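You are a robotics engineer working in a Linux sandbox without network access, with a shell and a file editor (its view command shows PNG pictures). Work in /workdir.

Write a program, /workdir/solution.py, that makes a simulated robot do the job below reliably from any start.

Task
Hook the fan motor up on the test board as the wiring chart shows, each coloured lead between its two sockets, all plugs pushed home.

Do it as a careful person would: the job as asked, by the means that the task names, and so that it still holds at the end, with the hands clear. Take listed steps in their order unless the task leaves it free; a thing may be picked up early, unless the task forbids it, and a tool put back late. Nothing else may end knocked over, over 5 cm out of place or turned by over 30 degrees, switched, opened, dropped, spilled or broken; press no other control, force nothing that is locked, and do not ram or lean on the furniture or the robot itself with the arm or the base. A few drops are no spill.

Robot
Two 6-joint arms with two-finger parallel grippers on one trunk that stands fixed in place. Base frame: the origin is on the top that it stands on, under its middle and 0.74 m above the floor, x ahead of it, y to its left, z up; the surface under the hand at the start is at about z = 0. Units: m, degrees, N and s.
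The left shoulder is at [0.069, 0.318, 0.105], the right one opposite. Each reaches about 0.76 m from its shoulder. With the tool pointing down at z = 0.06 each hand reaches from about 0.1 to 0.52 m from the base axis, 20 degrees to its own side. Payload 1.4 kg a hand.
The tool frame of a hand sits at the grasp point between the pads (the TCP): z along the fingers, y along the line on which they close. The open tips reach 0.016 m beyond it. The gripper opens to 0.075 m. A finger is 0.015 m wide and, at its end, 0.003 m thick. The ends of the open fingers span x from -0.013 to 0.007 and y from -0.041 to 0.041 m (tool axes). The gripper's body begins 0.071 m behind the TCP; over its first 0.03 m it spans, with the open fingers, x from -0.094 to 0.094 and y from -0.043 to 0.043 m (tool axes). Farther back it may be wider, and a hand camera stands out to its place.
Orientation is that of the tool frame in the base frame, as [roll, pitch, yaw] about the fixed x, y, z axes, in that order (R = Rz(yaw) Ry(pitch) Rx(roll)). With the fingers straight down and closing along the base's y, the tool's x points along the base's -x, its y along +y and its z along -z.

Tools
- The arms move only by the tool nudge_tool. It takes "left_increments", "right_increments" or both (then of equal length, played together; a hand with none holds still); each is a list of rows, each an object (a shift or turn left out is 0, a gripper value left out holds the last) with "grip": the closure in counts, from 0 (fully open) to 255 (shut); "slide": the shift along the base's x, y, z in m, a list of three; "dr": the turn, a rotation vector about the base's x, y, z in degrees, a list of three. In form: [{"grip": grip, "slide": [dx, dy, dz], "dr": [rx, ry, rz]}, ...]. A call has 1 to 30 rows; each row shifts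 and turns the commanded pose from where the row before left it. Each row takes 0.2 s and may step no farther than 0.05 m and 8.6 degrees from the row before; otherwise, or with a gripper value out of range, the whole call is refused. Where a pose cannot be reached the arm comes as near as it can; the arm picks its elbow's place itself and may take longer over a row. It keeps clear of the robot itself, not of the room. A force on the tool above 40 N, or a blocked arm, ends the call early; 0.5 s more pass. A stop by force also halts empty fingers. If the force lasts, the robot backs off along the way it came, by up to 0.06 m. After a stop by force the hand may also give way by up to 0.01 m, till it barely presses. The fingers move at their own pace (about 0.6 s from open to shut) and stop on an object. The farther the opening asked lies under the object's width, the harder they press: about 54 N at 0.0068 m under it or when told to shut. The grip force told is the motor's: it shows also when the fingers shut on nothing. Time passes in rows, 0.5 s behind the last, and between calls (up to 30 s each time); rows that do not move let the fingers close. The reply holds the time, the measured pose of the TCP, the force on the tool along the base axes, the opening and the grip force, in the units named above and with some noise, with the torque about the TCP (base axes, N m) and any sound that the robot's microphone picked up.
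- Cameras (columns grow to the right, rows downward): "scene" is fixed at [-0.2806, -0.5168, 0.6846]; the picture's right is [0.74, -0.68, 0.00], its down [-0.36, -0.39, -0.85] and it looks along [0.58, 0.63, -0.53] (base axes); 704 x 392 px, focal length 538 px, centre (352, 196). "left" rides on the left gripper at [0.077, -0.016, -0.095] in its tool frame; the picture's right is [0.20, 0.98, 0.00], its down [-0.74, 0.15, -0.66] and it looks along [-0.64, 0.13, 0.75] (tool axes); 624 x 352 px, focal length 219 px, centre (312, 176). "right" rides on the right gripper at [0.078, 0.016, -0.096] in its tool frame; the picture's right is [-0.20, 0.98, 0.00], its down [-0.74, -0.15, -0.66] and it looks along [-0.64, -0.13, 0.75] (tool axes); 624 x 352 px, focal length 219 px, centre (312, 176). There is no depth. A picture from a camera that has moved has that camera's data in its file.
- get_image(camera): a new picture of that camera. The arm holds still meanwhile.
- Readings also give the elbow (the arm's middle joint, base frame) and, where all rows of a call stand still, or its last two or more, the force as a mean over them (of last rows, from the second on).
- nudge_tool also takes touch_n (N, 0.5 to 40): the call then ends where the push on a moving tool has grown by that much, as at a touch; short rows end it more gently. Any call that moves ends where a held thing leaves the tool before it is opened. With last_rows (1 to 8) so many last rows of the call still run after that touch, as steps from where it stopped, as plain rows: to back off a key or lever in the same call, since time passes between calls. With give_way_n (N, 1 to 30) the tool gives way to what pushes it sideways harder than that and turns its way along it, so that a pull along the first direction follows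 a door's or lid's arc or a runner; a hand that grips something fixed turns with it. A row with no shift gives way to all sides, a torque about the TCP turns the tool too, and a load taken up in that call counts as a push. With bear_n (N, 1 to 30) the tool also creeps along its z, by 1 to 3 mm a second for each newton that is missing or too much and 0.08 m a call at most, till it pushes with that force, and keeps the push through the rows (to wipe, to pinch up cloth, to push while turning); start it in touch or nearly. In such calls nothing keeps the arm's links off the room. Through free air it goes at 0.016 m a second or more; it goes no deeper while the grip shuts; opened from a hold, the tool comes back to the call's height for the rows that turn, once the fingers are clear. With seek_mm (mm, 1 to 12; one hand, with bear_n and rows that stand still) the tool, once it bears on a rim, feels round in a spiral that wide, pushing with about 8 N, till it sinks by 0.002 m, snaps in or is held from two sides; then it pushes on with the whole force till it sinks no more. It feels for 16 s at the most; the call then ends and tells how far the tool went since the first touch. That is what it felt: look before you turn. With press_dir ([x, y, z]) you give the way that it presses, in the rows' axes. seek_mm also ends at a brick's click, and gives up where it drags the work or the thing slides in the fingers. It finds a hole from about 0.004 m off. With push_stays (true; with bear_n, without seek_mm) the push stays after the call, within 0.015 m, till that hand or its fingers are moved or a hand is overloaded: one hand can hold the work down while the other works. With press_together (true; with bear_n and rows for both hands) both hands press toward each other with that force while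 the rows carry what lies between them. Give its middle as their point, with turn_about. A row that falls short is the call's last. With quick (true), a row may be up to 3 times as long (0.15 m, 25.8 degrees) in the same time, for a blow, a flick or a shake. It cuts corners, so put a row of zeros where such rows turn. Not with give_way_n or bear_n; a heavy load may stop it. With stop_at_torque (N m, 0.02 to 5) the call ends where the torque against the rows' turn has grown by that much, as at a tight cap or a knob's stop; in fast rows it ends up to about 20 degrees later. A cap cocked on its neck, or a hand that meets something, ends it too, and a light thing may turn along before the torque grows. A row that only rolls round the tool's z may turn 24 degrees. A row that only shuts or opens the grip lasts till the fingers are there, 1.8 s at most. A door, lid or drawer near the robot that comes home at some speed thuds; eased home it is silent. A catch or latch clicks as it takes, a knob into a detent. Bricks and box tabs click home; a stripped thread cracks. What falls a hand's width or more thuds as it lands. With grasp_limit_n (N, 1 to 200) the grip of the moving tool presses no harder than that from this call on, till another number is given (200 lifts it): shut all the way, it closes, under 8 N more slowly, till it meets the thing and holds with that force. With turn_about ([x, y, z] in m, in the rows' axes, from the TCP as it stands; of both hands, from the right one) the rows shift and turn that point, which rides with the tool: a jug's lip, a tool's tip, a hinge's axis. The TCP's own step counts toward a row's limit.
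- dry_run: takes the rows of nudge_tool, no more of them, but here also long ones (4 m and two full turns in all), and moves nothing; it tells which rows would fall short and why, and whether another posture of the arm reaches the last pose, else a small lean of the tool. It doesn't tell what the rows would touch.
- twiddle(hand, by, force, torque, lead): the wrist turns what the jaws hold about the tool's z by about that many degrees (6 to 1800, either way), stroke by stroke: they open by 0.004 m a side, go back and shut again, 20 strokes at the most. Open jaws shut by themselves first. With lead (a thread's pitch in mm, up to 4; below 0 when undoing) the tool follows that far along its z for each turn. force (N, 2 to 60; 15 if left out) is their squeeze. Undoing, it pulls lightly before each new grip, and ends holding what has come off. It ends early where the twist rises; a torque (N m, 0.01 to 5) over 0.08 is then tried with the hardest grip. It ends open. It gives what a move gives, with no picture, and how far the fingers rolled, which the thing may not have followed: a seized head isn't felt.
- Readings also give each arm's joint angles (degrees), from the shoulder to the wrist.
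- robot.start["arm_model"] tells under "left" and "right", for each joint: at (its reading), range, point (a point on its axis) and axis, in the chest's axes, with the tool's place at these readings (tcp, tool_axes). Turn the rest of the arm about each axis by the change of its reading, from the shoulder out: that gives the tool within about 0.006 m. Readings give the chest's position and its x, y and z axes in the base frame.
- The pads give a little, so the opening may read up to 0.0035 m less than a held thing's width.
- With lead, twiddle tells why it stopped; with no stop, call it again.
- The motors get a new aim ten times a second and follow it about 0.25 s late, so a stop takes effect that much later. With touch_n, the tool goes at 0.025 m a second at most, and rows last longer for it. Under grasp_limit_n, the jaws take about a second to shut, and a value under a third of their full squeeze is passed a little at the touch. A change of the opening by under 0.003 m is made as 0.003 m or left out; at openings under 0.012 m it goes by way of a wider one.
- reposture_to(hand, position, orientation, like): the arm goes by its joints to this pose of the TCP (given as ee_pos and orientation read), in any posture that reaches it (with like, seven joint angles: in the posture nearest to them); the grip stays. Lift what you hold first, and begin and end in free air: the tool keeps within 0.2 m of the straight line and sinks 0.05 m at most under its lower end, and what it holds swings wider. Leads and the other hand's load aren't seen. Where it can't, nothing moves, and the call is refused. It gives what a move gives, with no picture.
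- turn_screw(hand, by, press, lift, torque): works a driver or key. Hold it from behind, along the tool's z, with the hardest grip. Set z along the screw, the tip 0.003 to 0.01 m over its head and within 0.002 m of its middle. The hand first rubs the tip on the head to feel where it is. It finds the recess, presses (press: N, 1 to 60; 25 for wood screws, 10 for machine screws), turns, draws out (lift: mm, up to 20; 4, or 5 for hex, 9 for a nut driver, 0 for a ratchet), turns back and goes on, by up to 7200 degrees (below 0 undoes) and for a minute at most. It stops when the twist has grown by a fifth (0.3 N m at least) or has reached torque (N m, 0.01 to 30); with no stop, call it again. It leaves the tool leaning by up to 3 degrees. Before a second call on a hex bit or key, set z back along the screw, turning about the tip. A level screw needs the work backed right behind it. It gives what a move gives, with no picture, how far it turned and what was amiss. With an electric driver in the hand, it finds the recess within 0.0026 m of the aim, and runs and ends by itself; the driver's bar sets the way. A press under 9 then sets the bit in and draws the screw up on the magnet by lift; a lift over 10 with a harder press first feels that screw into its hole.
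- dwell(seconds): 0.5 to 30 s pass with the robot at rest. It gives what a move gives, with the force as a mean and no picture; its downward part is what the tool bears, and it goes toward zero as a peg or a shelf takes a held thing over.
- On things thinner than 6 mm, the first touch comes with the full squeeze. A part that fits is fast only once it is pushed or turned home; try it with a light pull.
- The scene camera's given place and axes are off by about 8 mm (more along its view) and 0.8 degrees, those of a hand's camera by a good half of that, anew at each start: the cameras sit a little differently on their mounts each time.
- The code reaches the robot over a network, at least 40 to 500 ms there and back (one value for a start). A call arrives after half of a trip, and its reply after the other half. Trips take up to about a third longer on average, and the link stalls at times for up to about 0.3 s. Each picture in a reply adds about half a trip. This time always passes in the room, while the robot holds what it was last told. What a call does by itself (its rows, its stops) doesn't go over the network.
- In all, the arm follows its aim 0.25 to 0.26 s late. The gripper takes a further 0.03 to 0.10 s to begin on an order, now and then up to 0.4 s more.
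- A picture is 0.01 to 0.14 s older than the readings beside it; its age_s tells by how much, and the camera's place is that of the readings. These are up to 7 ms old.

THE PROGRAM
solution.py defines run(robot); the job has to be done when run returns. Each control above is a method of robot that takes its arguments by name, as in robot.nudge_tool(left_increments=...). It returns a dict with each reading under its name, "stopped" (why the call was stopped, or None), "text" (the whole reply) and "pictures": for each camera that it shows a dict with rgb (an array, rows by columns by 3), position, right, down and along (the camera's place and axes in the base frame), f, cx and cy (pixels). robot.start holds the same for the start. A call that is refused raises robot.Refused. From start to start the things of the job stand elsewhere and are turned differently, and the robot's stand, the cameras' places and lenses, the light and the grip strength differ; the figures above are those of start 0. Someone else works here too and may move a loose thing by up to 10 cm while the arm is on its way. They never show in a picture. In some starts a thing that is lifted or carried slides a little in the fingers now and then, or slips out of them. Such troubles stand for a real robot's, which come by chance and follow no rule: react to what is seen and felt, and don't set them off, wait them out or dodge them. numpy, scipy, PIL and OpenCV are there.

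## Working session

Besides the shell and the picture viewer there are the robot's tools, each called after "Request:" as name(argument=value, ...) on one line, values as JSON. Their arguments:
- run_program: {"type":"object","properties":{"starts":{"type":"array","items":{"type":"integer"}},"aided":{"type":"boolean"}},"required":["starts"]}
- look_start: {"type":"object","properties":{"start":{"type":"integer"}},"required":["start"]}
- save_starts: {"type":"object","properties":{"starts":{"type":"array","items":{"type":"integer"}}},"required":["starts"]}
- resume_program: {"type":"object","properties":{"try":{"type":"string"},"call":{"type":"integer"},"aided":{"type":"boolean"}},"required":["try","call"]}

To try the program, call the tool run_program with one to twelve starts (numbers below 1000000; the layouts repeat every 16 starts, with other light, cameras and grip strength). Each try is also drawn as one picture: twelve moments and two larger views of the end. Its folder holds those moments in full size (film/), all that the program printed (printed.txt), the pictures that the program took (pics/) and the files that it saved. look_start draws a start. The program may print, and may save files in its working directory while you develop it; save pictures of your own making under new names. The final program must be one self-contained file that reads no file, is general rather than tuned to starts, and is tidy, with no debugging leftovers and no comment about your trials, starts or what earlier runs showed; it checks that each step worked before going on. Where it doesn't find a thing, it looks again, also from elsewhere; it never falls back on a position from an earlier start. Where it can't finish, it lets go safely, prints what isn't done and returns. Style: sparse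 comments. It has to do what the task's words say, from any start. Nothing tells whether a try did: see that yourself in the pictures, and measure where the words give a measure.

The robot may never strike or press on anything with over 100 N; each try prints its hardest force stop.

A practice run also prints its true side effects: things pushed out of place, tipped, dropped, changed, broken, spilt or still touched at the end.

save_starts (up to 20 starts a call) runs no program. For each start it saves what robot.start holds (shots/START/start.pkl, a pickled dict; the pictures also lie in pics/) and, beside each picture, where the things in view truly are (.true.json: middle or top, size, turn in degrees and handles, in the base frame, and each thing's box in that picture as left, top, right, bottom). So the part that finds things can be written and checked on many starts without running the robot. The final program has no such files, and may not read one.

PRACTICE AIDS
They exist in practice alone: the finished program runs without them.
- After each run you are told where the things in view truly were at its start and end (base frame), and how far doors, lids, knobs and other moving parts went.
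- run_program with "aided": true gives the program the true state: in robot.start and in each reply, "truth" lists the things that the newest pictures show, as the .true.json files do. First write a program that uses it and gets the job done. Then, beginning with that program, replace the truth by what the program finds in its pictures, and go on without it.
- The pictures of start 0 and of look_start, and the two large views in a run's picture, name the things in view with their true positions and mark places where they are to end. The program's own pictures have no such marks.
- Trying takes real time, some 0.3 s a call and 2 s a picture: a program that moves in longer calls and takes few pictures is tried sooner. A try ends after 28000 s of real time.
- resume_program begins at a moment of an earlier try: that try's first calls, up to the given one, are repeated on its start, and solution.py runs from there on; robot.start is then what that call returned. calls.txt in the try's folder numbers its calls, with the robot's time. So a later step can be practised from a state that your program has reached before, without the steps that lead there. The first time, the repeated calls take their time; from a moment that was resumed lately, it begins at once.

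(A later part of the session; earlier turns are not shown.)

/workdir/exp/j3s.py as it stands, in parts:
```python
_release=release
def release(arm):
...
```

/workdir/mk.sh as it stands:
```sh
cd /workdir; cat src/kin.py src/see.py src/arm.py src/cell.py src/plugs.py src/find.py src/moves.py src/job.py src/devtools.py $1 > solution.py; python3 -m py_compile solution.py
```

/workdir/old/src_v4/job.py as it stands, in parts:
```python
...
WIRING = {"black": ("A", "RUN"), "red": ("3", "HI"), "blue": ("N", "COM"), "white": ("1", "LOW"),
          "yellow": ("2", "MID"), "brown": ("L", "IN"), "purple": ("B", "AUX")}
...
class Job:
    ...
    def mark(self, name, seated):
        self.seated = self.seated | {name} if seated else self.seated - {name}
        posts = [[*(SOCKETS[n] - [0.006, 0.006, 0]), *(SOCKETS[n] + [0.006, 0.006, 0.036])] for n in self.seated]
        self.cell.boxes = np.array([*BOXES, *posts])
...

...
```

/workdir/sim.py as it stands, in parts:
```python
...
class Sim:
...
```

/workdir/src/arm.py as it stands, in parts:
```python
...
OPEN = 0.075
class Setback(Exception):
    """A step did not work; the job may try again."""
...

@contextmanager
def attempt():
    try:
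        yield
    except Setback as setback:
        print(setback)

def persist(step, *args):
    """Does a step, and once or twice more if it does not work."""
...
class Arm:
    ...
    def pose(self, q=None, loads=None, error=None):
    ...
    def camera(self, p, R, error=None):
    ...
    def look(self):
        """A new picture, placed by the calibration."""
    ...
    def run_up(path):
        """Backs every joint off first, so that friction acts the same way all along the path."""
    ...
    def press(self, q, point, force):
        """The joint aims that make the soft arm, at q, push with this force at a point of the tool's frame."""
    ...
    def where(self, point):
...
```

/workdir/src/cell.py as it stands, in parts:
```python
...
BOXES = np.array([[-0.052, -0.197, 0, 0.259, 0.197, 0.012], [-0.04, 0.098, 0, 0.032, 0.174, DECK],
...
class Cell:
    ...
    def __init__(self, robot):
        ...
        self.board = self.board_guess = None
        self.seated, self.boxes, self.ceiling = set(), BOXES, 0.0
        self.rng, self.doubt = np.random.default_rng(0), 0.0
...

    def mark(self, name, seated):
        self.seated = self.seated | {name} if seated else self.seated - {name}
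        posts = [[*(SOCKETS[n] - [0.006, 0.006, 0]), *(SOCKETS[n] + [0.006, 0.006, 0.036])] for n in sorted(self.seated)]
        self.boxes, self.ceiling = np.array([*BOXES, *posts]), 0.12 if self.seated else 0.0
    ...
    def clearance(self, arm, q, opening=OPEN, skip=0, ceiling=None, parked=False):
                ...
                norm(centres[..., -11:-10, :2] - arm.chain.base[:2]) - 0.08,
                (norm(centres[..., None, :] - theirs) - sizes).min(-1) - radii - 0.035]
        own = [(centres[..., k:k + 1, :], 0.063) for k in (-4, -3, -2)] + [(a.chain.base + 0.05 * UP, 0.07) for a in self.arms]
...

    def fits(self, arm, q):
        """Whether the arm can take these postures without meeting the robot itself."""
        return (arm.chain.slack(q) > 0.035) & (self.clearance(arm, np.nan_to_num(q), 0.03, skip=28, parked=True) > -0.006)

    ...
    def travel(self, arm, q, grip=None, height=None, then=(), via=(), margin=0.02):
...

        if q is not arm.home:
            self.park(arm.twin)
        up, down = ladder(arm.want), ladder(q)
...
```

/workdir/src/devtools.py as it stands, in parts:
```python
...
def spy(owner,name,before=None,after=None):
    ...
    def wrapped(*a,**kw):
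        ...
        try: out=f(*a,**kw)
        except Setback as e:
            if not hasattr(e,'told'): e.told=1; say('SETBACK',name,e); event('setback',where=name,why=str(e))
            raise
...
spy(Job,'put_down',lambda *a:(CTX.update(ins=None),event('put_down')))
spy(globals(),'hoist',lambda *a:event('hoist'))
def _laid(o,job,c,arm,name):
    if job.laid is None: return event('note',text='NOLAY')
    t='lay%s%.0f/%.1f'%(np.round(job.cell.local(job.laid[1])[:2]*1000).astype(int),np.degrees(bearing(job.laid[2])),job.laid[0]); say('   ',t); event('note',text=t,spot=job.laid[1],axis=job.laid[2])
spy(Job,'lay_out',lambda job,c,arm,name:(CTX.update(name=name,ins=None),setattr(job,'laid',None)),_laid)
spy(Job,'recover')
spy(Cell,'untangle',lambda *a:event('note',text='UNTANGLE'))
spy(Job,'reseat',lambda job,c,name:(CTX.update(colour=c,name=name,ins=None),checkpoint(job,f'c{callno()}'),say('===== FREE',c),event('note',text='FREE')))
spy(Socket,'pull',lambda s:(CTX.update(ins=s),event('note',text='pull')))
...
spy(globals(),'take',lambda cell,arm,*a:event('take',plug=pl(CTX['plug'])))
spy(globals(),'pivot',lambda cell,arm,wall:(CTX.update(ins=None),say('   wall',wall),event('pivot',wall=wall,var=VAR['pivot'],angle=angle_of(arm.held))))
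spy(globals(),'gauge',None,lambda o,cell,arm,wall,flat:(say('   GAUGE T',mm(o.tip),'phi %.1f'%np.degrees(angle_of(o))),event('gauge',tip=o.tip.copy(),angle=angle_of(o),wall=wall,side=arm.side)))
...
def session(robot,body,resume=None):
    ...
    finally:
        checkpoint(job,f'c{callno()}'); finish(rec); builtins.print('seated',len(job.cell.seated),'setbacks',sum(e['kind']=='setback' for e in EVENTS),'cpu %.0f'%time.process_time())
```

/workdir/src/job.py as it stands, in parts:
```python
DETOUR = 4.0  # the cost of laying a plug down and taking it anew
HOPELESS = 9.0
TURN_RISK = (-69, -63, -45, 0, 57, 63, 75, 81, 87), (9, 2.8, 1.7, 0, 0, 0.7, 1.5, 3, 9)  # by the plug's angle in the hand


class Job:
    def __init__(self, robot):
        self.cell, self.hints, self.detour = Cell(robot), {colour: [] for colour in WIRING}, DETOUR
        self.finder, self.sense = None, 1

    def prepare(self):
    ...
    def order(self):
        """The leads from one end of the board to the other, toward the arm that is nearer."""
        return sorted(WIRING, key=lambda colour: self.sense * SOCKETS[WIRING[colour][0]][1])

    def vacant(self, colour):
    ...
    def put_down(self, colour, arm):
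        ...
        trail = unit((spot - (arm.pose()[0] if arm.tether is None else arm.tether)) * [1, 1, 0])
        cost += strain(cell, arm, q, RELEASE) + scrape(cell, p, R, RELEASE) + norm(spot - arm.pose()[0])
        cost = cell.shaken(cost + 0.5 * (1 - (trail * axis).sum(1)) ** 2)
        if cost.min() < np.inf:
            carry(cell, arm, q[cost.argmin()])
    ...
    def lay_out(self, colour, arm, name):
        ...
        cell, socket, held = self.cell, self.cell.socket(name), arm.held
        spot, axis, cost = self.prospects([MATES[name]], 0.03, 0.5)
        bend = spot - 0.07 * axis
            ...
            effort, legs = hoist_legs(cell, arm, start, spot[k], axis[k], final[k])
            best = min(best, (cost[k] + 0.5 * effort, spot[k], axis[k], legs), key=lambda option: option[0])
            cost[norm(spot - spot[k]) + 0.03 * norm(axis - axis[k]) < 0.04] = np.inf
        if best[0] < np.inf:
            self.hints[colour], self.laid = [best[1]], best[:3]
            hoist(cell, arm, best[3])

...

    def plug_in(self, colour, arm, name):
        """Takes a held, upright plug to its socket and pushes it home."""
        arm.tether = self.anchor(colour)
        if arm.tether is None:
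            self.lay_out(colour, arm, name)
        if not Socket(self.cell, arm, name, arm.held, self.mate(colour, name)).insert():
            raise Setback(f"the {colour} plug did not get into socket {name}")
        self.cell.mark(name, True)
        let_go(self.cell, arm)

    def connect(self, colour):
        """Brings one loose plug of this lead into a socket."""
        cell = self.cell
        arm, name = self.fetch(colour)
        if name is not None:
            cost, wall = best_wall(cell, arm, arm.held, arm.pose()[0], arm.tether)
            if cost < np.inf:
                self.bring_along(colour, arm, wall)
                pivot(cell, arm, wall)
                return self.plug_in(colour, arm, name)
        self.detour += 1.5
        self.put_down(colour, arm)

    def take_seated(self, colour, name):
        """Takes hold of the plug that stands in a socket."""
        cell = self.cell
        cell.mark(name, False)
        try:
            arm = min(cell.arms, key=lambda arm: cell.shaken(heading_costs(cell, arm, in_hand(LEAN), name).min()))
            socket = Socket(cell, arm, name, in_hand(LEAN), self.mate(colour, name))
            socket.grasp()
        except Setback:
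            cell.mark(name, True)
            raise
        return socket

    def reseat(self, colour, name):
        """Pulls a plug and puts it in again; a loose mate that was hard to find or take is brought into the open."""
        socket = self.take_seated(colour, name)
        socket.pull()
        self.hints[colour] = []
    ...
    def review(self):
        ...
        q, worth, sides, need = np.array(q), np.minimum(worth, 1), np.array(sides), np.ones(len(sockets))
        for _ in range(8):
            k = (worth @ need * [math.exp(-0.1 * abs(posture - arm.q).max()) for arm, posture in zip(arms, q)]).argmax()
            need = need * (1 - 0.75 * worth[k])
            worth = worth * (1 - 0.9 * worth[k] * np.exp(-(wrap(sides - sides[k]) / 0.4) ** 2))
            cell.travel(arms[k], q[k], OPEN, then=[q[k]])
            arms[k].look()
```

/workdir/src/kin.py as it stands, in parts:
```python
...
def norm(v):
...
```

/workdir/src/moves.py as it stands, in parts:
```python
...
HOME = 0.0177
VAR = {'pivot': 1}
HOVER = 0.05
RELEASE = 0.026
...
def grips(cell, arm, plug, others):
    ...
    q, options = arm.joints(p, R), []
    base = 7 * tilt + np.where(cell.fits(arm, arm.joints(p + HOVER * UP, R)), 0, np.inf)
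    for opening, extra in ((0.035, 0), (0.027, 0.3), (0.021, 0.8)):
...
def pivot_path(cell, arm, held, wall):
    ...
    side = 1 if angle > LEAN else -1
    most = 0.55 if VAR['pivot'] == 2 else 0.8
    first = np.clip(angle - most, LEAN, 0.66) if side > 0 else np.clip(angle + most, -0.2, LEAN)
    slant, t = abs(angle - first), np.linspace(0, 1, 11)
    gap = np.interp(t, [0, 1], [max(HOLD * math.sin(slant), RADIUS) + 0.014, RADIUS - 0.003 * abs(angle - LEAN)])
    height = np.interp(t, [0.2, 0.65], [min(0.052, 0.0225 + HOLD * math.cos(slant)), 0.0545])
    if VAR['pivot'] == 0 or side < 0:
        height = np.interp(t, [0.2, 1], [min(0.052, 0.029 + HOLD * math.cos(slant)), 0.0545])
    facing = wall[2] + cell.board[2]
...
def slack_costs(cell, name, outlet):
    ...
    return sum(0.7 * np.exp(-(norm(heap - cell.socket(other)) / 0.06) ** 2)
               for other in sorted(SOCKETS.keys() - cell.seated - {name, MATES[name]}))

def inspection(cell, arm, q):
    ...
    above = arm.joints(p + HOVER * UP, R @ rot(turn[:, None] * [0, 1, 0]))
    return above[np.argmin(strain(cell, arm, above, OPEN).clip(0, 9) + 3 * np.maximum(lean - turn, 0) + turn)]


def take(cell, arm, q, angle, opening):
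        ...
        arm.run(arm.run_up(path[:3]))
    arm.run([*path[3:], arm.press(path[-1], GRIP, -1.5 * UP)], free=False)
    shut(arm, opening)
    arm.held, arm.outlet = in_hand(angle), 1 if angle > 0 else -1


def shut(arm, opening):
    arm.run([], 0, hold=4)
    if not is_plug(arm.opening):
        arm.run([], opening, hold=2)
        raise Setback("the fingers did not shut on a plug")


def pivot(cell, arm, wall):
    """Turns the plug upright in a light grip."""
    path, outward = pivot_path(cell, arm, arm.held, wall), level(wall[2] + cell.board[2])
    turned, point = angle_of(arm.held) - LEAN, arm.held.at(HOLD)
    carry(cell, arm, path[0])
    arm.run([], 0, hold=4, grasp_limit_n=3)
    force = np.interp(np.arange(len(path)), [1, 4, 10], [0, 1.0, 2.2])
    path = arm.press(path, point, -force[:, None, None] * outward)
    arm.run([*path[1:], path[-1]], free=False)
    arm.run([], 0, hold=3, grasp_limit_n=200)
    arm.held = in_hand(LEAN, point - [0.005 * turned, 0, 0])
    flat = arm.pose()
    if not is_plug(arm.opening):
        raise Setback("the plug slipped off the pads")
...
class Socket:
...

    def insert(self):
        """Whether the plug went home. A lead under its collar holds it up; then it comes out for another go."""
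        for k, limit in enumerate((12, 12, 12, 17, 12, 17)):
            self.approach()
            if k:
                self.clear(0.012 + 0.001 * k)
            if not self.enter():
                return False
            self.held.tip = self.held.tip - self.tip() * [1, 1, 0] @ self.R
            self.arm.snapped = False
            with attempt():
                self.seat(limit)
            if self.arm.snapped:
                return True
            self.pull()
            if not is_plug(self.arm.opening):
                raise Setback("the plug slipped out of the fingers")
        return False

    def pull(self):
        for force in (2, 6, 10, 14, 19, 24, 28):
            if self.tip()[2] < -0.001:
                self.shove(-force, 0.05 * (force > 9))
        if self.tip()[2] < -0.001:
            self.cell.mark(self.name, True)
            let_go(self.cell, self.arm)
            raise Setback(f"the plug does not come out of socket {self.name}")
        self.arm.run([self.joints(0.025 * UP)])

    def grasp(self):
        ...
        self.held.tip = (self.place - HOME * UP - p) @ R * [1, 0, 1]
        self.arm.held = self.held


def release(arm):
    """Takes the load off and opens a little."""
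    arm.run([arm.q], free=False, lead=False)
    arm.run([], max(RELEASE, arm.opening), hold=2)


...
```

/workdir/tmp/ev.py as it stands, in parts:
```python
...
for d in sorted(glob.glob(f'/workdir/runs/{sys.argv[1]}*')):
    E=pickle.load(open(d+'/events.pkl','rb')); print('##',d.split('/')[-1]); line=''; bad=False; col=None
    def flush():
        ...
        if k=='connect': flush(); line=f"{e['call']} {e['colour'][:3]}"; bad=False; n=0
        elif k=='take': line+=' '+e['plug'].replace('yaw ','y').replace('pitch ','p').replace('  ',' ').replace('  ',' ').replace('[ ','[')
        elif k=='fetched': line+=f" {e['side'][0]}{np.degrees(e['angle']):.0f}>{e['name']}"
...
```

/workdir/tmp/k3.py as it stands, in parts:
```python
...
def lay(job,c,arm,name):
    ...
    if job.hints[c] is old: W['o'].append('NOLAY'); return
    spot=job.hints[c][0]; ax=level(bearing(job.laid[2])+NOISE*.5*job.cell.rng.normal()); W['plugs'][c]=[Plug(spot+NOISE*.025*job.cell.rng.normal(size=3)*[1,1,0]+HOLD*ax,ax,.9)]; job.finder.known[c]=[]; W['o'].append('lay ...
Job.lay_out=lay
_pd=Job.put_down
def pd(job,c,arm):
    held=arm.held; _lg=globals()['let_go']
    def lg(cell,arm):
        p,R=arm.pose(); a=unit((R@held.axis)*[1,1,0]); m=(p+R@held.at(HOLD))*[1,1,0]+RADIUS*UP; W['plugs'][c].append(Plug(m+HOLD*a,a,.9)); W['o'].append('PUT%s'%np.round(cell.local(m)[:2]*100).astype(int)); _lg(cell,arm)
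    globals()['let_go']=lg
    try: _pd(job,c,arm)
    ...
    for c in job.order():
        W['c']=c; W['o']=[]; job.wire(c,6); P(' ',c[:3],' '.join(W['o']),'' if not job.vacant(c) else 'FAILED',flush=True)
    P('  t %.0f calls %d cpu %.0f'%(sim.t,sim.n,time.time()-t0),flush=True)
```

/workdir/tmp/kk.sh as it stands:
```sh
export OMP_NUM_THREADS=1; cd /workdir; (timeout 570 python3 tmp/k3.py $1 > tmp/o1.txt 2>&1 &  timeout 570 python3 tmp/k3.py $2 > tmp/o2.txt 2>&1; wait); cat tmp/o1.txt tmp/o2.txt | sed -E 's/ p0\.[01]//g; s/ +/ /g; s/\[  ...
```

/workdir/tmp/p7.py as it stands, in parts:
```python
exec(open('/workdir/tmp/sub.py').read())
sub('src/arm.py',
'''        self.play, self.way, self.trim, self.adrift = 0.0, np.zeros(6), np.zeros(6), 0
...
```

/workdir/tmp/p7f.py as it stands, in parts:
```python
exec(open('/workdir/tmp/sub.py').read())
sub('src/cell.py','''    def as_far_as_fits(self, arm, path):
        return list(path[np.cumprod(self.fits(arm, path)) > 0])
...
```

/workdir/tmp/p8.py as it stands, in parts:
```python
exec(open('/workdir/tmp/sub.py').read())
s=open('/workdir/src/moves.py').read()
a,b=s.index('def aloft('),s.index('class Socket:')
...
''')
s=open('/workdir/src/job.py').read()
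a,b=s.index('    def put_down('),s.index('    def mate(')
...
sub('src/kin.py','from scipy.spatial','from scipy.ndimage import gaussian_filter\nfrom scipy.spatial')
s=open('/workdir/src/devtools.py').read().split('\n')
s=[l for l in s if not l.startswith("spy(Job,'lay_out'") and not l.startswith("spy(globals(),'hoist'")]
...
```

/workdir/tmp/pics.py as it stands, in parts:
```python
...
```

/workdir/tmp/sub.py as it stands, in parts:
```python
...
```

```bash
cd /workdir && cp -r src old/src_v8b && cat > tmp/ed1.py <<'EOF'
exec(open('/workdir/tmp/sub.py').read())
sub('src/arm.py',
'''@contextmanager
def attempt():
    try:
        yield
    except Setback as setback:
''','''class Misgrip(Setback):
    def __init__(self, width):
        super().__init__("the fingers did not shut on a plug")
        self.width = width


TROUBLES = Setback, ValueError  # the second is raised where a choice has no candidates


@contextmanager
def attempt():
    try:
        yield
    except TROUBLES as setback:
''')
sub('src/cell.py',
'self.seated, self.boxes, self.ceiling = set(), BOXES, 0.0',
'self.seated, self.faults, self.boxes, self.ceiling = {}, dict.fromkeys(SOCKETS, 0), BOXES, 0.0',
'''    def mark(self, name, seated):
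        self.seated = self.seated | {name} if seated else self.seated - {name}
''','''    def mark(self, name, state):
        """Notes the plug in a socket as "home", "unchecked" or "suspect"; None stands for no plug."""
        self.seated = {n: s for n, s in {**self.seated, name: state}.items() if s}
''',
'for n in sorted(self.seated)]','for n in self.seated]',
'- radii - 0.035]','- radii - 0.055]',
'def fits(self, arm, q):','def fits(self, arm, q, opening=0.03):',
'np.nan_to_num(q), 0.03, skip=28','np.nan_to_num(q), opening, skip=28',
'''        if q is not arm.home:
''','''        if np.isnan(q).any():
            raise Setback(f"the {arm.side} arm cannot get there")
        if q is not arm.home:
''')
sub('src/moves.py',
"VAR = {'pivot': 1}\n",'',
'''    most = 0.55 if VAR['pivot'] == 2 else 0.8
    first = np.clip(angle - most, LEAN, 0.66) if side > 0 else np.clip(angle + most, -0.2, LEAN)
''','''    first = np.clip(angle - 0.8, LEAN, 0.66) if side > 0 else np.clip(angle + 0.55, -0.2, LEAN)
''',
'''    height = np.interp(t, [0.2, 0.65], [min(0.052, 0.0225 + HOLD * math.cos(slant)), 0.0545])
    if VAR['pivot'] == 0 or side < 0:
        height =''','''    height =''',
'cell.fits(arm, arm.joints(p + HOVER * UP, R)), 0, np.inf)','cell.fits(arm, arm.joints(p + HOVER * UP, R), OPEN), 0, np.inf)',
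'sorted(SOCKETS.keys() - cell.seated - {name, MATES[name]}))','SOCKETS if other not in (*cell.seated, name, MATES[name]))',
'''    return above[np.argmin(strain(cell, arm, above, OPEN).clip(0, 9) + 3 * np.maximum(lean - turn, 0) + turn)]
''','''    cost = strain(cell, arm, above, OPEN).clip(0, 9) + 3 * np.maximum(lean - turn, 0) + turn
    return above[np.argmin(np.where(cell.fits(arm, above, OPEN), cost, np.inf))]
''',
'''    arm.run([*path[3:], arm.press(path[-1], GRIP, -1.5 * UP)], free=False)
    shut(arm, opening)
    arm.held, arm.outlet = in_hand(angle), 1 if angle > 0 else -1


def shut(arm, opening):
    arm.run([], 0, hold=4)
    if not is_plug(arm.opening):
        arm.run([], opening, hold=2)
        raise Setback("the fingers did not shut on a plug")
''','''    arm.run([*path[3:], arm.press(path[-1], GRIP, -1.5 * UP)], free=False)
    try:
        shut(arm, opening)
    except Misgrip as misgrip:
        if misgrip.width > 0.021:
            wedge(arm, path[1:])
        raise
    arm.held, arm.outlet = in_hand(angle), 1 if angle > 0 else -1


def shut(arm, opening):
    arm.run([], 0, hold=4)
    width = arm.opening
    if not is_plug(width):
        arm.run([], max(opening, width + 0.008), hold=2)
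        raise Misgrip(width)


def wedge(arm, path):
    """Parts two plugs that lie side by side: the shut fingers go down between them and open."""
    arm.run(path[::-1], free=False)
    arm.run([], 0, hold=4)
    arm.run([*arm.run_up(path), arm.press(path[-1], GRIP, -3 * UP)], free=False)
    arm.run([], 0.04, hold=3)
''',
'''    def insert(self):
        """Whether the plug went home. A lead under its collar holds it up; then it comes out for another go."""
        for k, limit in enumerate((12, 12, 12, 17, 12, 17)):
            self.approach()
            if k:
                self.clear(0.012 + 0.001 * k)
            if not self.enter():
                return False
            self.held.tip = self.held.tip - self.tip() * [1, 1, 0] @ self.R
            self.arm.snapped = False
            with attempt():
                self.seat(limit)
            if self.arm.snapped:
                return True
            self.pull()
            if not is_plug(self.arm.opening):
                raise Setback("the plug slipped out of the fingers")
        return False

    def pull(self):
        for force in (2, 6, 10, 14, 19, 24, 28):
            if self.tip()[2] < -0.001:
                self.shove(-force, 0.05 * (force > 9))
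        if self.tip()[2] < -0.001:
            self.cell.mark(self.name, True)
            let_go(self.cell, self.arm)
            raise Setback(f"the plug does not come out of socket {self.name}")
        self.arm.run([self.joints(0.025 * UP)])
''','''    def leave(self, suspect=False):
        """Opens and looks at the plug: leaves it if it is home, and otherwise grips it again."""
        release(self.arm)
        lift, weight = Elevation(Scene(self.cell, self.arm, self.arm.look()), self.name).lift()
        proud = lift > (0.0009 if suspect else 0.0014) if weight > 0.3 else suspect
        if proud and self.cell.faults[self.name] < 4:
            self.cell.faults[self.name] += 1
            shut(self.arm, RELEASE)
            return False
        self.cell.faults[self.name] //= 2
        self.cell.mark(self.name, "home")
        let_go(self.cell, self.arm)
        return True

    def insert(self):
        """Pushes the plug home and leaves it. A lead under its collar holds it up; then it comes out for another go."""
        for k, limit in enumerate((12, 12, 12, 17, 12, 17)):
            if not is_plug(self.arm.opening):
                raise Setback("the plug slipped out of the fingers")
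            self.approach()
            if k or self.cell.faults[self.name]:
                self.clear(0.012 + 0.001 * k)
            if not self.enter():
                break
            self.cell.mark(self.name, "suspect")
            self.held.tip = self.held.tip - self.tip() * [1, 1, 0] @ self.R
            self.arm.snapped = False
            with attempt():
                self.seat(limit)
            if self.arm.snapped and self.leave():
                return
            self.pull()
        raise Setback(f"the {COLOURS[self.name]} plug did not get into socket {self.name}")

    def pull(self):
        with attempt():
            for force in (2, 6, 10, 14, 19, 24, 28):
                if self.tip()[2] < -0.001:
                    self.shove(-force, 0.05 * (force > 9))
        if self.tip()[2] < -0.001 or not is_plug(self.arm.opening):
            let_go(self.cell, self.arm)
            raise Setback(f"the plug did not come out of socket {self.name}")
        self.cell.mark(self.name, None)
        self.arm.run([self.joints(0.025 * UP)])
''',
'''        self.arm.held = self.held

''','''        self.arm.held, self.arm.snapped = self.held, False

''',
'''    arm.run([arm.q], free=False, lead=False)
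    arm.run([], max(RELEASE, arm.opening), hold=2)
''','''    if arm.opening < RELEASE - 0.004:
        with attempt():
            arm.run([arm.q], free=False, lead=False)
        arm.run([], RELEASE, hold=2)
''')
s=open('/workdir/src/job.py').read()
a=s.index('    def plug_in(self')
s=s[:a]+'''    def plug_in(self, colour, arm, name):
        """Takes a held, upright plug to its socket and pushes it home."""
        arm.tether, self.felt = self.anchor(colour), set()
        if arm.tether is None:
            with attempt():
                self.lay_out(colour, arm, name)
        Socket(self.cell, arm, name, arm.held, self.mate(colour, name)).insert()

    def connect(self, colour):
        """Brings one loose plug of this lead into a socket."""
        cell = self.cell
        arm, name = self.fetch(colour)
        if name is not None:
            cost, wall = best_wall(cell, arm, arm.held, arm.pose()[0], arm.tether)
            if cost < np.inf:
                self.bring_along(colour, arm, wall)
                self.reverse += 1.5 * (arm.outlet < 0)
                pivot(cell, arm, wall)
                self.reverse = 0.0
                return self.plug_in(colour, arm, name)
        self.detour += 1.5
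        self.put_down(colour, arm)

    def take_seated(self, name):
        """Takes hold of the plug that stands in a socket; if the fingers find none, the socket counts as empty."""
        cell, state = self.cell, self.cell.seated[name]
        cell.mark(name, None)
        try:
            arm = min(cell.arms, key=lambda arm: cell.shaken(heading_costs(cell, arm, in_hand(LEAN), name).min()))
            socket = Socket(cell, arm, name, in_hand(LEAN), self.mate(COLOURS[name], name))
            socket.grasp()
            state = "suspect"
            return socket
        except Misgrip as misgrip:
            state = state if misgrip.width > 0.008 else None
            raise
        finally:
            cell.mark(name, state)

    def reseat(self, socket):
        """Pulls a plug and puts it in again; a loose mate that was hard to find or take is brought into the open."""
        colour = COLOURS[socket.name]
        socket.pull()
        self.hints[colour] = []
        self.plug_in(colour, socket.arm, self.onward(socket.arm, 1, self.vacant(colour))[1])

    def mend(self, name):
        """Pushes a doubtful plug home; if that does not do, it goes in anew."""
        suspect, socket = self.cell.seated[name] == "suspect", self.take_seated(name)
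        with attempt():
            socket.shove(12, 0.1)
        if socket.leave(suspect and not socket.arm.snapped):
            self.felt.add(name)
        else:
            self.reseat(socket)

    def recover(self, colour):
        """Empties and frees both hands."""
        for arm in self.cell.arms:
            if arm.snags > (arm.held is not None):
                self.cell.untangle(arm)
            elif arm.held is not None and is_plug(arm.opening):
                self.put_down(colour, arm)
            elif arm.held is not None:
                self.hints[colour].append(arm.where(arm.held.at(HOLD)))
                let_go(self.cell, arm)

    def undone(self, names=SOCKETS):
        return [name for name in names if self.cell.seated.get(name) != "home"]

    def late(self):
        return max(arm.time for arm in self.cell.arms) > PATIENCE

    def wire(self, colour):
        """Works at one lead until both its plugs are home, or the tries run out."""
        cell, misses = self.cell, 0
        cell.doubt, self.detour, self.reverse = 0.0, DETOUR, 0.0
        self.finder.known.setdefault(colour, [])
        for _ in range(20):
            vacant = self.vacant(colour)
            doubtful = [name for name in self.undone(WIRING[colour]) if name not in vacant]
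            if self.late() or not vacant + doubtful:
                break
            try:
                self.recover(colour)
                if misses >= 3 and len(vacant) == 1:
                    misses = 0
                    self.reseat(self.take_seated(MATES[vacant[0]]))
                elif doubtful and not (vacant and misses == 2):
                    self.mend(doubtful[misses % len(doubtful)])
                else:
                    self.connect(colour)
                    misses *= self.vacant(colour) == vacant
            except TROUBLES as setback:
                print(setback)
                misses += 3 if isinstance(setback, Stranded) else 1
                cell.doubt = min(cell.doubt + 0.15, 0.6)
        with attempt():
            persist(self.recover, colour)
        for arm in cell.arms:
            if arm.held is not None:
                with attempt():
                    let_go(cell, arm)
        if not self.vacant(colour):
            del self.finder.known[colour]

    def review(self):
        """Marks the plugs that show above their seats, and those that do not show and have not been felt."""
        for name, (lift, weight) in survey(self.cell).items():
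            if weight > 0.3 and lift > 0.0011:
                self.cell.mark(name, "suspect")
            elif weight < 0.5 and name not in self.felt and self.cell.seated[name] == "home":
                self.cell.mark(name, "unchecked")

    def work(self):
        for rounds_left in range(8, -1, -1):
            for colour in self.order():
                self.wire(colour)
            if self.late() or not rounds_left:
                return
            with attempt():
                self.review()
                self.withdraw()
                if not self.undone():
                    return

    def withdraw(self):
        for arm in self.cell.arms:
            if arm.snags:
                self.cell.untangle(arm)
            self.cell.park(arm)


def run(robot):
    job = Job(robot)
    with attempt():
        job.prepare()
        job.work()
    if job.cell.board is not None:
        with attempt():
            persist(job.withdraw)
    for name in job.undone():
        print(f"not done: the {COLOURS[name]} plug", "may not be home in" if name in job.cell.seated else "is not in", f"socket {name}")
    if not job.undone():
        print("all seven leads are plugged in")
'''
open('/workdir/src/job.py','w').write(s)
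sub('src/job.py',
'HOPELESS = 9.0\n','HOPELESS = 9.0\nPATIENCE = 4500  # seconds, after which nothing new is begun\n',
'''        self.cell, self.hints, self.detour = Cell(robot), {colour: [] for colour in WIRING}, DETOUR
        self.finder, self.sense = None, 1
''','''        self.cell, self.finder, self.sense = Cell(robot), None, 1
        self.hints, self.felt = {colour: [] for colour in WIRING}, set()
        self.detour, self.reverse = DETOUR, 0.0  # costs that grow when detours and reverse grips get nowhere
''',
'''        """The leads from one end of the board to the other, toward the arm that is nearer."""
        return sorted(WIRING, key=lambda colour: self.sense * SOCKETS[WIRING[colour][0]][1])
''','''        """The leads along the board toward the nearer arm; one that stays in its row makes a big loop and comes last."""
        def rank(colour):
            a, b = (SOCKETS[name] for name in WIRING[colour])
            return a[0] == b[0], self.sense * a[1]

        return sorted(WIRING, key=rank)
''',
'''        cost += strain(cell, arm, q, RELEASE) + scrape(cell, p, R, RELEASE) + norm(spot - arm.pose()[0])
''','''        cost += strain(cell, arm, q, RELEASE) + scrape(cell, p, R, RELEASE)
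        cost += (1 + 40 * arm.snags) * norm((spot - arm.pose()[0] - 0.08 * arm.snags * unit(arm.force))[:, :2])
''',
'self.prospects([MATES[name]], 0.03, 0.5)','self.prospects([MATES[name]], 0.02, 0.5)',
'best = min(best, (cost[k] + 0.5 * effort, spot[k], axis[k], legs)','best = min(best, (cost[k] + 0.5 * effort, spot[k], legs)',
'''            self.hints[colour], self.laid = [best[1]], best[:3]
            hoist(cell, arm, best[3])''','''            self.hints[colour] = [best[1]]
            hoist(cell, arm, best[2])''')
open('/workdir/src/find.py','a').write('''

def survey(cell):
    """Looks at the standing plugs from side after side: how far each is above its seat, and how clearly that showed."""
    sockets, lifts = np.array([cell.socket(name) for name in cell.seated]), np.arange(-0.0015, 0.013, 0.0001)
    outlooks = [cell.outlooks(arm, [-0.14, -0.3, 0.06], [0.22, 0.3, 0.18], sockets, 1.25, 0.02, 1.0) for arm in cell.arms]
    arms = [arm for arm, outlook in zip(cell.arms, outlooks) for _ in outlook[0]]
    q, seen, rays = (np.concatenate(part) for part in zip(*outlooks))
    slope = -rays[..., 2] / norm(rays[..., :2])
    worth = seen * (slope < 2) * np.minimum(0.2 * norm(rays[..., :2]) / norm(rays) ** 2, 1) ** 2
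    for other in sockets:
        apart, turn = norm(sockets - other), wrap(bearing(rays) - bearing(sockets - other))
        worth *= 1 - 0.9 * ((apart > 0) & (apart * abs(turn) < 0.012) & (apart * slope < 0.045))
    votes = np.zeros((len(sockets), len(lifts)))
    for _ in range(20):
        if votes.max(1).min() > 0.9:
            break
        ease = np.exp([-0.1 * abs(posture - arm.q).max() for arm, posture in zip(arms, q)])
        k = np.argmax(worth @ np.maximum(1.2 - votes.max(1), 0) ** 2 * ease)
        worth = worth * (1 - 0.85 * (worth[k] > 0.5 * worth) * np.exp(-(norm(unit(rays) - unit(rays[k])) / 0.3) ** 2))
        cell.travel(arms[k], q[k], OPEN, then=[q[k]])
        scene = Scene(cell, arms[k], arms[k].look())
        for row, name in zip(votes, cell.seated):
            lift, weight = Elevation(scene, name).lift()
            row += weight * np.exp(-((lifts - lift) / 0.0012) ** 2)
    return dict(zip(cell.seated, zip(lifts[votes.argmax(1)], votes.max(1))))
''')
EOF
python3 tmp/ed1.py && grep -n "mark(\|\.seated" src/cell.py src/moves.py src/job.py src/find.py src/plugs.py | cut -c1-170
```

```text
src/cell.py:42:        self.seated, self.faults, self.boxes, self.ceiling = {}, dict.fromkeys(SOCKETS, 0), BOXES, 0.0
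src/cell.py:64:    def mark(self, name, state):
src/cell.py:66:        self.seated = {n: s for n, s in {**self.seated, name: state}.items() if s}
src/cell.py:67:        posts = [[*(SOCKETS[n] - [0.006, 0.006, 0]), *(SOCKETS[n] + [0.006, 0.006, 0.036])] for n in self.seated]
src/cell.py:68:        self.boxes, self.ceiling = np.array([*BOXES, *posts]), 0.12 if self.seated else 0.0
src/moves.py:47:            + sum(0.3 * np.exp(-(norm(hooks - cell.socket(name) - 0.02 * UP).min(1) / 0.07) ** 2) for name in cell.seated))
src/moves.py:92:    busy = sum(0.15 * np.exp(-(norm((spots - cell.socket(name))[:, :2]) / 0.07) ** 2) for name in cell.seated)
src/moves.py:116:               for other in SOCKETS if other not in (*cell.seated, name, MATES[name]))
src/moves.py:268:        cost += slack_costs(self.cell, self.name, self.arm.outlet) * (MATES[self.name] in self.cell.seated)
src/moves.py:373:        self.cell.mark(self.name, "home")
src/moves.py:387:            self.cell.mark(self.name, "suspect")
src/moves.py:405:        self.cell.mark(self.name, None)
src/job.py:31:        names = [name for name in WIRING[colour] if name not in self.cell.seated]
src/job.py:36:        return next((self.cell.socket(name) + 0.04 * UP for name in WIRING[colour] if name in self.cell.seated), None)
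src/job.py:186:        if arm.tether is None and cell.seated and cell.local(ends[-1])[1] * wall[1] < -0.01:
src/job.py:196:        if MATES[name] in self.cell.seated:
src/job.py:225:        cell, state = self.cell, self.cell.seated[name]
src/job.py:226:        cell.mark(name, None)
src/job.py:237:            cell.mark(name, state)
src/job.py:248:        suspect, socket = self.cell.seated[name] == "suspect", self.take_seated(name)
src/job.py:268:        return [name for name in names if self.cell.seated.get(name) != "home"]
src/job.py:310:                self.cell.mark(name, "suspect")
src/job.py:311:            elif weight < 0.5 and name not in self.felt and self.cell.seated[name] == "home":
src/job.py:312:                self.cell.mark(name, "unchecked")
src/job.py:342:        print(f"not done: the {COLOURS[name]} plug", "may not be home in" if name in job.cell.seated else "is not in", f"socket {name}")
src/find.py:58:    sockets, lifts = np.array([cell.socket(name) for name in cell.seated]), np.arange(-0.0015, 0.013, 0.0001)
src/find.py:76:        for row, name in zip(votes, cell.seated):
src/find.py:79:    return dict(zip(cell.seated, zip(lifts[votes.argmax(1)], votes.max(1))))
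```

```bash
cd /workdir && cat > tmp/ed2.py <<'EOF'
exec(open('/workdir/tmp/sub.py').read())
sub('src/job.py',
'''        for rounds_left in range(8, -1, -1):
            for colour in self.order():
                self.wire(colour)
            if self.late() or not rounds_left:
                return
            with attempt():
                self.review()
                self.withdraw()
                if not self.undone():
                    return
''','''        for _ in range(8):
            for colour in self.order():
                self.wire(colour)
            with attempt():
                self.review()
                self.withdraw()
                if self.late() or not self.undone():
                    return
''',
'''                    misses *= self.vacant(colour) == vacant
''','''                    misses = misses if self.vacant(colour) == vacant else 0
''',
'''        cell.doubt, self.detour, self.reverse = 0.0, DETOUR, 0.0
''','''        cell.doubt, self.detour, self.reverse, self.finder.duds = 0.0, DETOUR, 0.0, []
''',
'''            if weight > 0.3 and lift > 0.0011:
                self.cell.mark(name, "suspect")
            elif weight < 0.5 and name not in self.felt and self.cell.seated[name] == "home":
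''','''            if weight > 0.3 and (lift > 0.0011 or name not in self.cell.seated):
                self.cell.mark(name, "suspect")
            elif weight < 0.5 and name not in self.felt and self.cell.seated.get(name) == "home":
''')
sub('src/find.py',
'''np.array([cell.socket(name) for name in cell.seated]), np.arange''','''cell.place(SOCKET_XYZ), np.arange''',
'''    for other in sockets:
''','''    standing = np.array([name in cell.seated for name in SOCKETS])
    for other in sockets[standing]:
''',
'''        if votes.max(1).min() > 0.9:
            break
''','''        need = np.maximum(1.2 - votes.max(1), 0) * standing
        if need.max() < 0.3:
            break
''',
'worth @ np.maximum(1.2 - votes.max(1), 0) ** 2 * ease','worth @ need ** 2 * ease',
'zip(votes, cell.seated)','zip(votes, SOCKETS)',
'dict(zip(cell.seated, zip','dict(zip(SOCKETS, zip')
s=open('/workdir/src/devtools.py').read()
s=s[:s.index('_release=release')]
open('/workdir/src/devtools.py','w').write(s+'''spy(Elevation,'lift',None,lambda o,e:(say('   LIFT',e.name,'%.1f w%.2f'%(1000*o[0],o[1])),event('opened',socket=e.name,lift=o[0],weight=o[1]),event('note',text='[%.1f/%.1f]'%(1000*o[0],o[1]))) if 'leave' in who(3) else None)
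spy(globals(),'survey',lambda cell:(checkpoint(CTX['job'],f'c{callno()}'),event('review')),lambda o,cell:(say('   SURVEY',{n:(round(1000*l,1),round(w,1)) for n,(l,w) in o.items()}),event('reviewed',result=o)))
spy(Job,'take_seated',lambda job,name:(CTX.update(colour=COLOURS[name],name=name,ins=None),checkpoint(job,f'c{callno()}'),say('===== TAKE',name),event('regrip',state=job.cell.seated[name])))
spy(globals(),'wedge',lambda *a:event('note',text='WEDGE'))
spy(Socket,'leave',lambda s,*a:CTX.update(ins=s))
spy(Socket,'shove'); spy(Job,'mend'); spy(Job,'withdraw')
_Job,_main=Job,run
def full(robot):
    def body(job):
        globals()['Job']=lambda robot:(globals().__setitem__('Job',_Job),job)[1]
        _main(job.cell.robot)
    session(robot,body)
''')
sub('src/devtools.py',
'''    if job.laid is None: return event('note',text='NOLAY')
    t='lay%s%.0f/%.1f'%(np.round(job.cell.local(job.laid[1])[:2]*1000).astype(int),np.degrees(bearing(job.laid[2])),job.laid[0]); say('   ',t); event('note',text=t,spot=job.laid[1],axis=job.laid[2])
spy(Job,'lay_out',lambda job,c,arm,name:(CTX.update(name=name,ins=None),setattr(job,'laid',None)),_laid)
''','''    L=[l for l in CTX['legs'] if l[0] is CTX.get('hoisted')]
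    if not L: return event('note',text='NOLAY')
    _,spot,axis=L[0]; t='lay%s%.0f'%(np.round(job.cell.local(spot)[:2]*1000).astype(int),np.degrees(bearing(axis))); say('   ',t); event('note',text=t,spot=spot,axis=axis)
spy(Job,'lay_out',lambda job,c,arm,name:CTX.update(name=name,ins=None,legs=[]),_laid)
spy(globals(),'hoist_legs',None,lambda o,cell,arm,start,spot,axis,then:CTX.setdefault('legs',[]).append((o[1],spot,axis)))
''',
"spy(globals(),'hoist',lambda *a:event('hoist'))","spy(globals(),'hoist',lambda *a:(event('hoist'),CTX.update(hoisted=a[2])))",
"spy(Job,'reseat',lambda job,c,name:(CTX.update(colour=c,name=name,ins=None),checkpoint(job,f'c{callno()}'),say('===== FREE',c),event('note',text='FREE')))","spy(Job,'reseat',lambda *a:event('note',text='FREE'))",
"var=VAR['pivot'],","var=0,",
"""        except Setback as e:
            if not hasattr(e,'told'): e.told=1; say('SETBACK',name,e); event('setback',where=name,why=str(e))""",
"""        except TROUBLES as e:
            if not hasattr(e,'told'): e.told=1; say('SETBACK',name,e if isinstance(e,Setback) else traceback.format_exc()); event('setback',where=name,why=str(e) if isinstance(e,Setback) else 'ERROR '+str(e))""",
"builtins.print('seated',len(job.cell.seated),","builtins.print('undone',job.undone(),")
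open('/workdir/exp/j4.py','w').write('run=full\n')
sub('tmp/k3.py',
'''ax=level(bearing(job.laid[2])+''','''axis=[l for l in W['legs'] if l[0] is spot or (l[0]==spot).all() and l[2] is W['hoisted']][-1][1]; ax=level(bearing(axis)+''',
'''%.0f/%.1f'%(np.round(job.cell.local(spot)[:2]*100).astype(int),np.degrees(bearing(job.laid[2])),job.laid[0]))''','''%.0f'%(np.round(job.cell.local(spot)[:2]*100).astype(int),np.degrees(bearing(axis))))''',
'''Job.lay_out=lay
''','''Job.lay_out=lay
_hl,_ho=hoist_legs,hoist; W['legs']=[]
def hoist_legs(cell,arm,start,spot,axis,then):
    o=_hl(cell,arm,start,spot,axis,then); W['legs'].append((spot,axis,o[1])); return o
def hoist(cell,arm,legs): W['hoisted']=legs; _ho(cell,arm,legs)
Elevation.lift=lambda s:(0,0)
''',
'job.wire(c,6)','job.wire(c)')
sub('tmp/ev.py',
"        elif k=='take':","""        elif k=='regrip': flush(); line=f"{e['call']} regrip {e['name']} {e['state']}"; bad=True; n=0
        elif k=='review': flush(); line=f"{e['call']} survey"; bad=True; c0=e['call']
        elif k=='reviewed' and 'result' in e: line+=f" {(e['call']-c0)//2} views t{e['t']:.0f} "+' '.join(f'{n}:{1000*l:.1f}/{w:.1f}' for n,(l,w) in e['result'].items() if l>.0007 or w<.9)
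        elif k=='take':""",
"bad=False; col=None","bad=False; col=None; n=0")
EOF
python3 tmp/ed2.py && sh mk.sh exp/j4.py && cat tmp/h1.py && sh tmp/kk.sh "1 3" "14 8"
```

```text
Traceback (most recent call last):
  File "/workdir/tmp/ed2.py", line 51, in <module>
    s=s[:s.index('_release=release')]
         ~~~~~~~^^^^^^^^^^^^^^^^^^^^
ValueError: substring not found
```

```bash
cd /workdir && python3 - <<'EOF'
s=open('/workdir/tmp/ed2.py').read()
a=s.index("s=open('/workdir/src/devtools.py').read()")
exec("exec(open('/workdir/tmp/sub.py').read())\n"+s[a:].replace("s=s[:s.index('_release=release')]\n",""))
sub('src/devtools.py',"e.name,'%.1f w","CTX['ins'].name,'%.1f w","socket=e.name,","socket=CTX['ins'].name,")
EOF
sh mk.sh exp/j4.py && cat tmp/h1.py && sh tmp/kk.sh "1 3" "14 8"
```

```text
import sys,time; exec(open('/workdir/tmp/load.py').read())
from multiprocessing import Pool
if len(sys.argv)>1: exec(open(sys.argv[1]).read())
D=pickle.load(open('/workdir/keep/loose030.pkl','rb')); R=functools.lru_cache(1)(Run)
def one(o):
    run,k,col,L=o; sc=R(run).scene(k); out=[]
    for c in {col}|({'black'} if k%2 else {list(WIRING)[k%7]}):
        t0=time.process_time(); F=find_plugs(sc,c); out.append(('t',time.process_time()-t0)); mine=[l for l in L if l['c']==c]
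        for l in mine:
            if l['flat'] and sc.covers(l['p']+np.c_[[-.015,.015]]*level(l['yaw'])).all():
                f=min(F,key=lambda f:norm(f.at(.0275)-l['p']),default=None)
                if f is None or norm(f.at(.0275)-l['p'])>.02: out.append(('p',c,run,k,0,0,0,0,l)); continue
                dy=wrap(bearing(f.axis)-l['yaw']); e=(f.at(.0275)-l['p'])@rot(bearing(f.axis)*UP)*1000
                out.append(('p',c,run,k,f.score,e[0],e[1],np.degrees(dy if l['sure'] else wrap(2*dy)/2),l))
        if c in('black','purple') and not mine: continue
        for f in F:
            if all(norm(f.at(.0275)-l['p'])>(.05 if c in('black','purple') else .025) for l in mine): out.append(('f',c,run,k,f.score-.3*(sc.cell.off_plate(f.at(HOLD))==0),np.round(1000*sc.cell.local(f.at(HOLD))).tolist()))
    return out
with Pool(2) as p: O=[x for o in p.map(one,D,20) for x in o]
pickle.dump(O,open('/workdir/tmp/h1.pkl','wb')); print('cpu %.2f'%np.mean([o[1] for o in O if o[0]=='t']))
for c in WIRING:
    A=np.array([o[4:8] for o in O if o[:2]==('p',c)]); ok=A[:,0]>0; F=sorted(round(o[4],2) for o in O if o[:2]==('f',c))[::-1]
    print(c[:3],len(A),'miss',(~ok).sum(),'score',np.percentile(A[ok,0],[2,10,50]).round(2),'flip',((abs(A[:,3])>90)|(A[:,1]>8)).sum(),'along',np.percentile(A[ok,1],[10,50,90]).round(1),'across',np.percentile(abs(A[ok,2]),[50,90]).round(1),'yaw',np.percentile(abs(A[ok,3]),[50,90]).round(1),'false',np.array(F[:6]))
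== 1 [0.25 0.17 0. ] [[-90, -20, 80, 45], [-10, -20, 80, 45]]
 pur r57 w0 lay[8 -35]-80 B h0 r57 w1 AUX h0 p2.4 
 bla l69 w6 lay[-12 -30]-160 A h-68 l57 w7 RUN h-82 
 red l57 w10 lay[5 -27]-20 3 h-60 l-45 w11 HI h60 
 yel r57 w0 lay[-10 -12]-80 2 h120 p1.2 l-45 w11 MID h60 
 whi l63 w6 lay[13 28]80 1 h45 l63 w11 LOW h-98 
 blu r-63 PUT[8 -30] l57 w4 lay[-7 35]160 N h60 l57 w7 COM h75 
 bro l57 w6 lay[3 30]120 IN h53 l57 w10 L h-60 
 t 730 calls 250 cpu 56
== 3 [0.3 -0.18 0. ] [[0, -35, 95, 45], [-90, -20, 80, 45]]
 blu r57 w4 lay[-17 30]160 N h68 r57 w7 COM h82 
 whi l-63 PUT[-18 5] r63 w4 lay[-12 13]100 1 h68 r-45 w5 LOW h-53 
 yel r57 w0 lay[-15 8]140 2 h82 r75 w4 MID h105 p0.6 
 red r81 w10 lay[-7 -30]-120 3 h-53 r63 w4 HI h105 p0.6 
 bla l-63 PUT[-13 2] r57 w4 lay[-10 -32]-140 A h-45 r57 w7 RUN h-75 p0.2 
 pur r63 w4 lay[-12 -32]-160 B h-60 r57 w7 AUX h-82 
 bro l57 w6 lay[8 33]60 L h15 l57 w6 IN h-7 p0.9 
 t 729 calls 257 cpu 74
== 14 [0.3 -0.05 0. ] [[-40, -35, 95, 45], [-60, -20, 80, 45]]
 blu r57 w0 lay[-17 20]-160 N h98 l57 w7 COM h30 p1.6 
 whi l57 w6 lay[-12 -10]-80 1 h-68 r57 w0 LOW h98 p0.8 
 yel r57 w0 lay[-17 18]140 2 h60 r63 w0 MID h105 p0.6 
 red l57 w6 lay[-17 -7]-140 3 h-105 r63 w0 HI h112 p0.3 
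 bla l-63 PUT[-13 -10] r57 w0 lay[13 -32]-80 A h7 r57 w7 RUN h112 p0.7 
 pur r57 w0 lay[-2 -37]-120 B h-53 r57 w7 AUX h-60 p0.7 
 bro l57 w6 lay[3 35]100 L h30 l57 w6 IN h30 
 t 716 calls 244 cpu 63
== 8 [0.3 0.02 0. ] [[-40, -35, 95, 45], [-40, -35, 95, 45]]
 pur r57 w0 lay[0 -35]-100 B h-22 r57 w1 AUX h-45 p1.2 
 bla l57 w6 lay[-17 -15]-140 A h-98 l63 w7 RUN h-82 
 red l57 w6 lay[-17 -17]-160 3 h-75 l63 w7 HI h-98 
 yel r57 w0 lay[-17 10]140 2 h75 l63 w6 MID h-98 
 whi l57 w6 lay[-17 -15]-160 1 h-68 l63 w6 LOW h-98 
 blu r-51 PUT[-20 10] l57 w6 lay[-2 38]120 N h30 l57 w7 COM h53 p0.8 
 bro l57 w6 lay[5 30]100 IN h45 l75 w6 L h-68 
 t 686 calls 237 cpu 58
```

```bash
cd /workdir && export OMP_NUM_THREADS=1 && python3 - <<'EOF'
import pickle,numpy as np
O=pickle.load(open('/workdir/tmp/h1.pkl','rb'))
F=[o for o in O if o[0]=='f']
on=lambda p:-52<=p[0]<=259 and abs(p[1])<=197
for c in 'blue brown white yellow red black purple'.split():
    G=sorted([o for o in F if o[1]==c and on(o[5])],key=lambda o:-o[4])
    print(c,len(G),[(round(o[4]+.3,2),[int(x) for x in o[5]]) for o in G[:5]])
    G=sorted([o for o in F if o[1]==c and not on(o[5])],key=lambda o:-o[4]); print('   off',len(G),[round(o[4],2) for o in G[:4]])
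EOF
cat > tmp/k4.py <<'EOF'
exec(open('/workdir/tmp/load.py').read()); exec(open('/workdir/sim.py').read())
# expected survey quality with an ideal estimator (posts occlude)
def lift(e):
    v=e.scene.view
    if not (v.shows(e.place,10) and norm(e.ray)<.32 and .25<e.slope(0)<2.2): return 0,0
    pts=e.place+np.linspace(.02,.3,80)[:,None]*unit(e.ray)
    if (e.scene.cell.apart(pts,np.array([b for b in e.scene.cell.boxes[12:] if norm(e.scene.cell.place((b[:3]+b[3:])/2)-e.place)>.025]))<.003).any(): return 0,0
    return 0,.8*min(1,norm(v.project(e.place+.001*UP)-v.project(e.place)))**2
Elevation.lift=lift
for s in map(int,sys.argv[1:]):
    t0=time.time(); sim=Sim(s); job=Job(sim); cell=job.cell; cell.locate_board()
    for a in cell.arms: cell.park(a)
    for n in SOCKETS: cell.mark(n,'home')
    n0=[0]; g=sim.get_image; sim.get_image=lambda camera:(n0.append(camera[0]),g(camera))[1]; t=sim.t
    o=survey(cell); print(s,''.join(n0[1:]),'t%.0f cpu%.0f'%(sim.t-t,time.time()-t0),' '.join('%.1f'%w for l,w in o.values()))
EOF
python3 tmp/k4.py 0 1 2 3 5 8 14
```

```text
blue 5 [(np.float64(0.46), [14, 113, 53]), (np.float64(0.44), [87, -30, 53]), (np.float64(0.42), [30, -88, 19]), (np.float64(0.39), [78, 105, 36]), (np.float64(0.35), [21, -90, 20])]
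   off 1 [np.float64(0.39)]
brown 3 [(np.float64(0.41), [78, 38, 52]), (np.float64(0.41), [13, 76, 52]), (np.float64(0.35), [67, 89, 21])]
   off 11 [np.float64(0.49), np.float64(0.48), np.float64(0.48), np.float64(0.47)]
white 71 [(np.float64(0.56), [6, 73, 53]), (np.float64(0.54), [6, 73, 53]), (np.float64(0.54), [6, 73, 53]), (np.float64(0.52), [66, -85, 37]), (np.float64(0.51), [1, 163, 53])]
   off 5 [np.float64(0.44), np.float64(0.44), np.float64(0.42), np.float64(0.41)]
yellow 18 [(np.float64(0.48), [55, 31, 19]), (np.float64(0.47), [155, -118, 19]), (np.float64(0.45), [-31, -162, 53]), (np.float64(0.45), [41, -131, 18]), (np.float64(0.43), [121, -133, 19])]
   off 9 [np.float64(0.56), np.float64(0.42), np.float64(0.41), np.float64(0.41)]
red 5 [(np.float64(0.47), [56, -1, 18]), (np.float64(0.43), [-48, -8, 21]), (np.float64(0.41), [63, -101, 20]), (np.float64(0.37), [-49, 28, 20]), (np.float64(0.35), [-29, -166, 53])]
   off 0 []
black 51 [(np.float64(0.68), [-10, 81, 41]), (np.float64(0.65), [-18, -81, 38]), (np.float64(0.59), [-1, -85, 52]), (np.float64(0.57), [-27, -88, 45]), (np.float64(0.57), [-28, 90, 45])]
   off 4 [np.float64(0.88), np.float64(0.82), np.float64(0.4), np.float64(0.36)]
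purple 1 [(np.float64(0.52), [5, -84, 42])]
   off 5 [np.float64(0.95), np.float64(0.86), np.float64(0.74), np.float64(0.44)]
0 rllllll t43 cpu2 1.3 1.3 1.0 1.9 2.0 1.4 1.4 1.4 1.2 1.2 1.2 1.6 2.4 2.2
1 rrllrrl t51 cpu2 1.3 2.0 2.2 1.5 1.6 2.4 1.6 1.6 1.6 1.9 1.8 1.0 0.9 1.0
2 rllrrlll t57 cpu2 1.6 2.2 2.2 2.2 2.2 1.6 1.6 1.6 1.4 2.1 2.8 2.2 2.4 1.2
3 llrrrr t41 cpu2 1.6 1.6 1.4 1.3 1.2 2.4 2.1 1.6 1.4 1.6 1.6 1.4 1.6 1.5
5 llrrllrr t45 cpu2 1.5 2.2 1.6 2.8 2.1 1.9 2.1 2.1 1.2 1.6 1.6 1.8 2.2 2.5
8 lrlrl t46 cpu1 1.6 1.5 1.4 2.2 1.4 1.8 1.3 1.5 0.9 1.3 1.3 1.0 1.1 1.1
14 lrrl t31 cpu1 1.6 1.6 1.8 1.8 1.1 1.2 1.4 1.4 1.2 2.0 1.9 1.5 1.5 1.6
```

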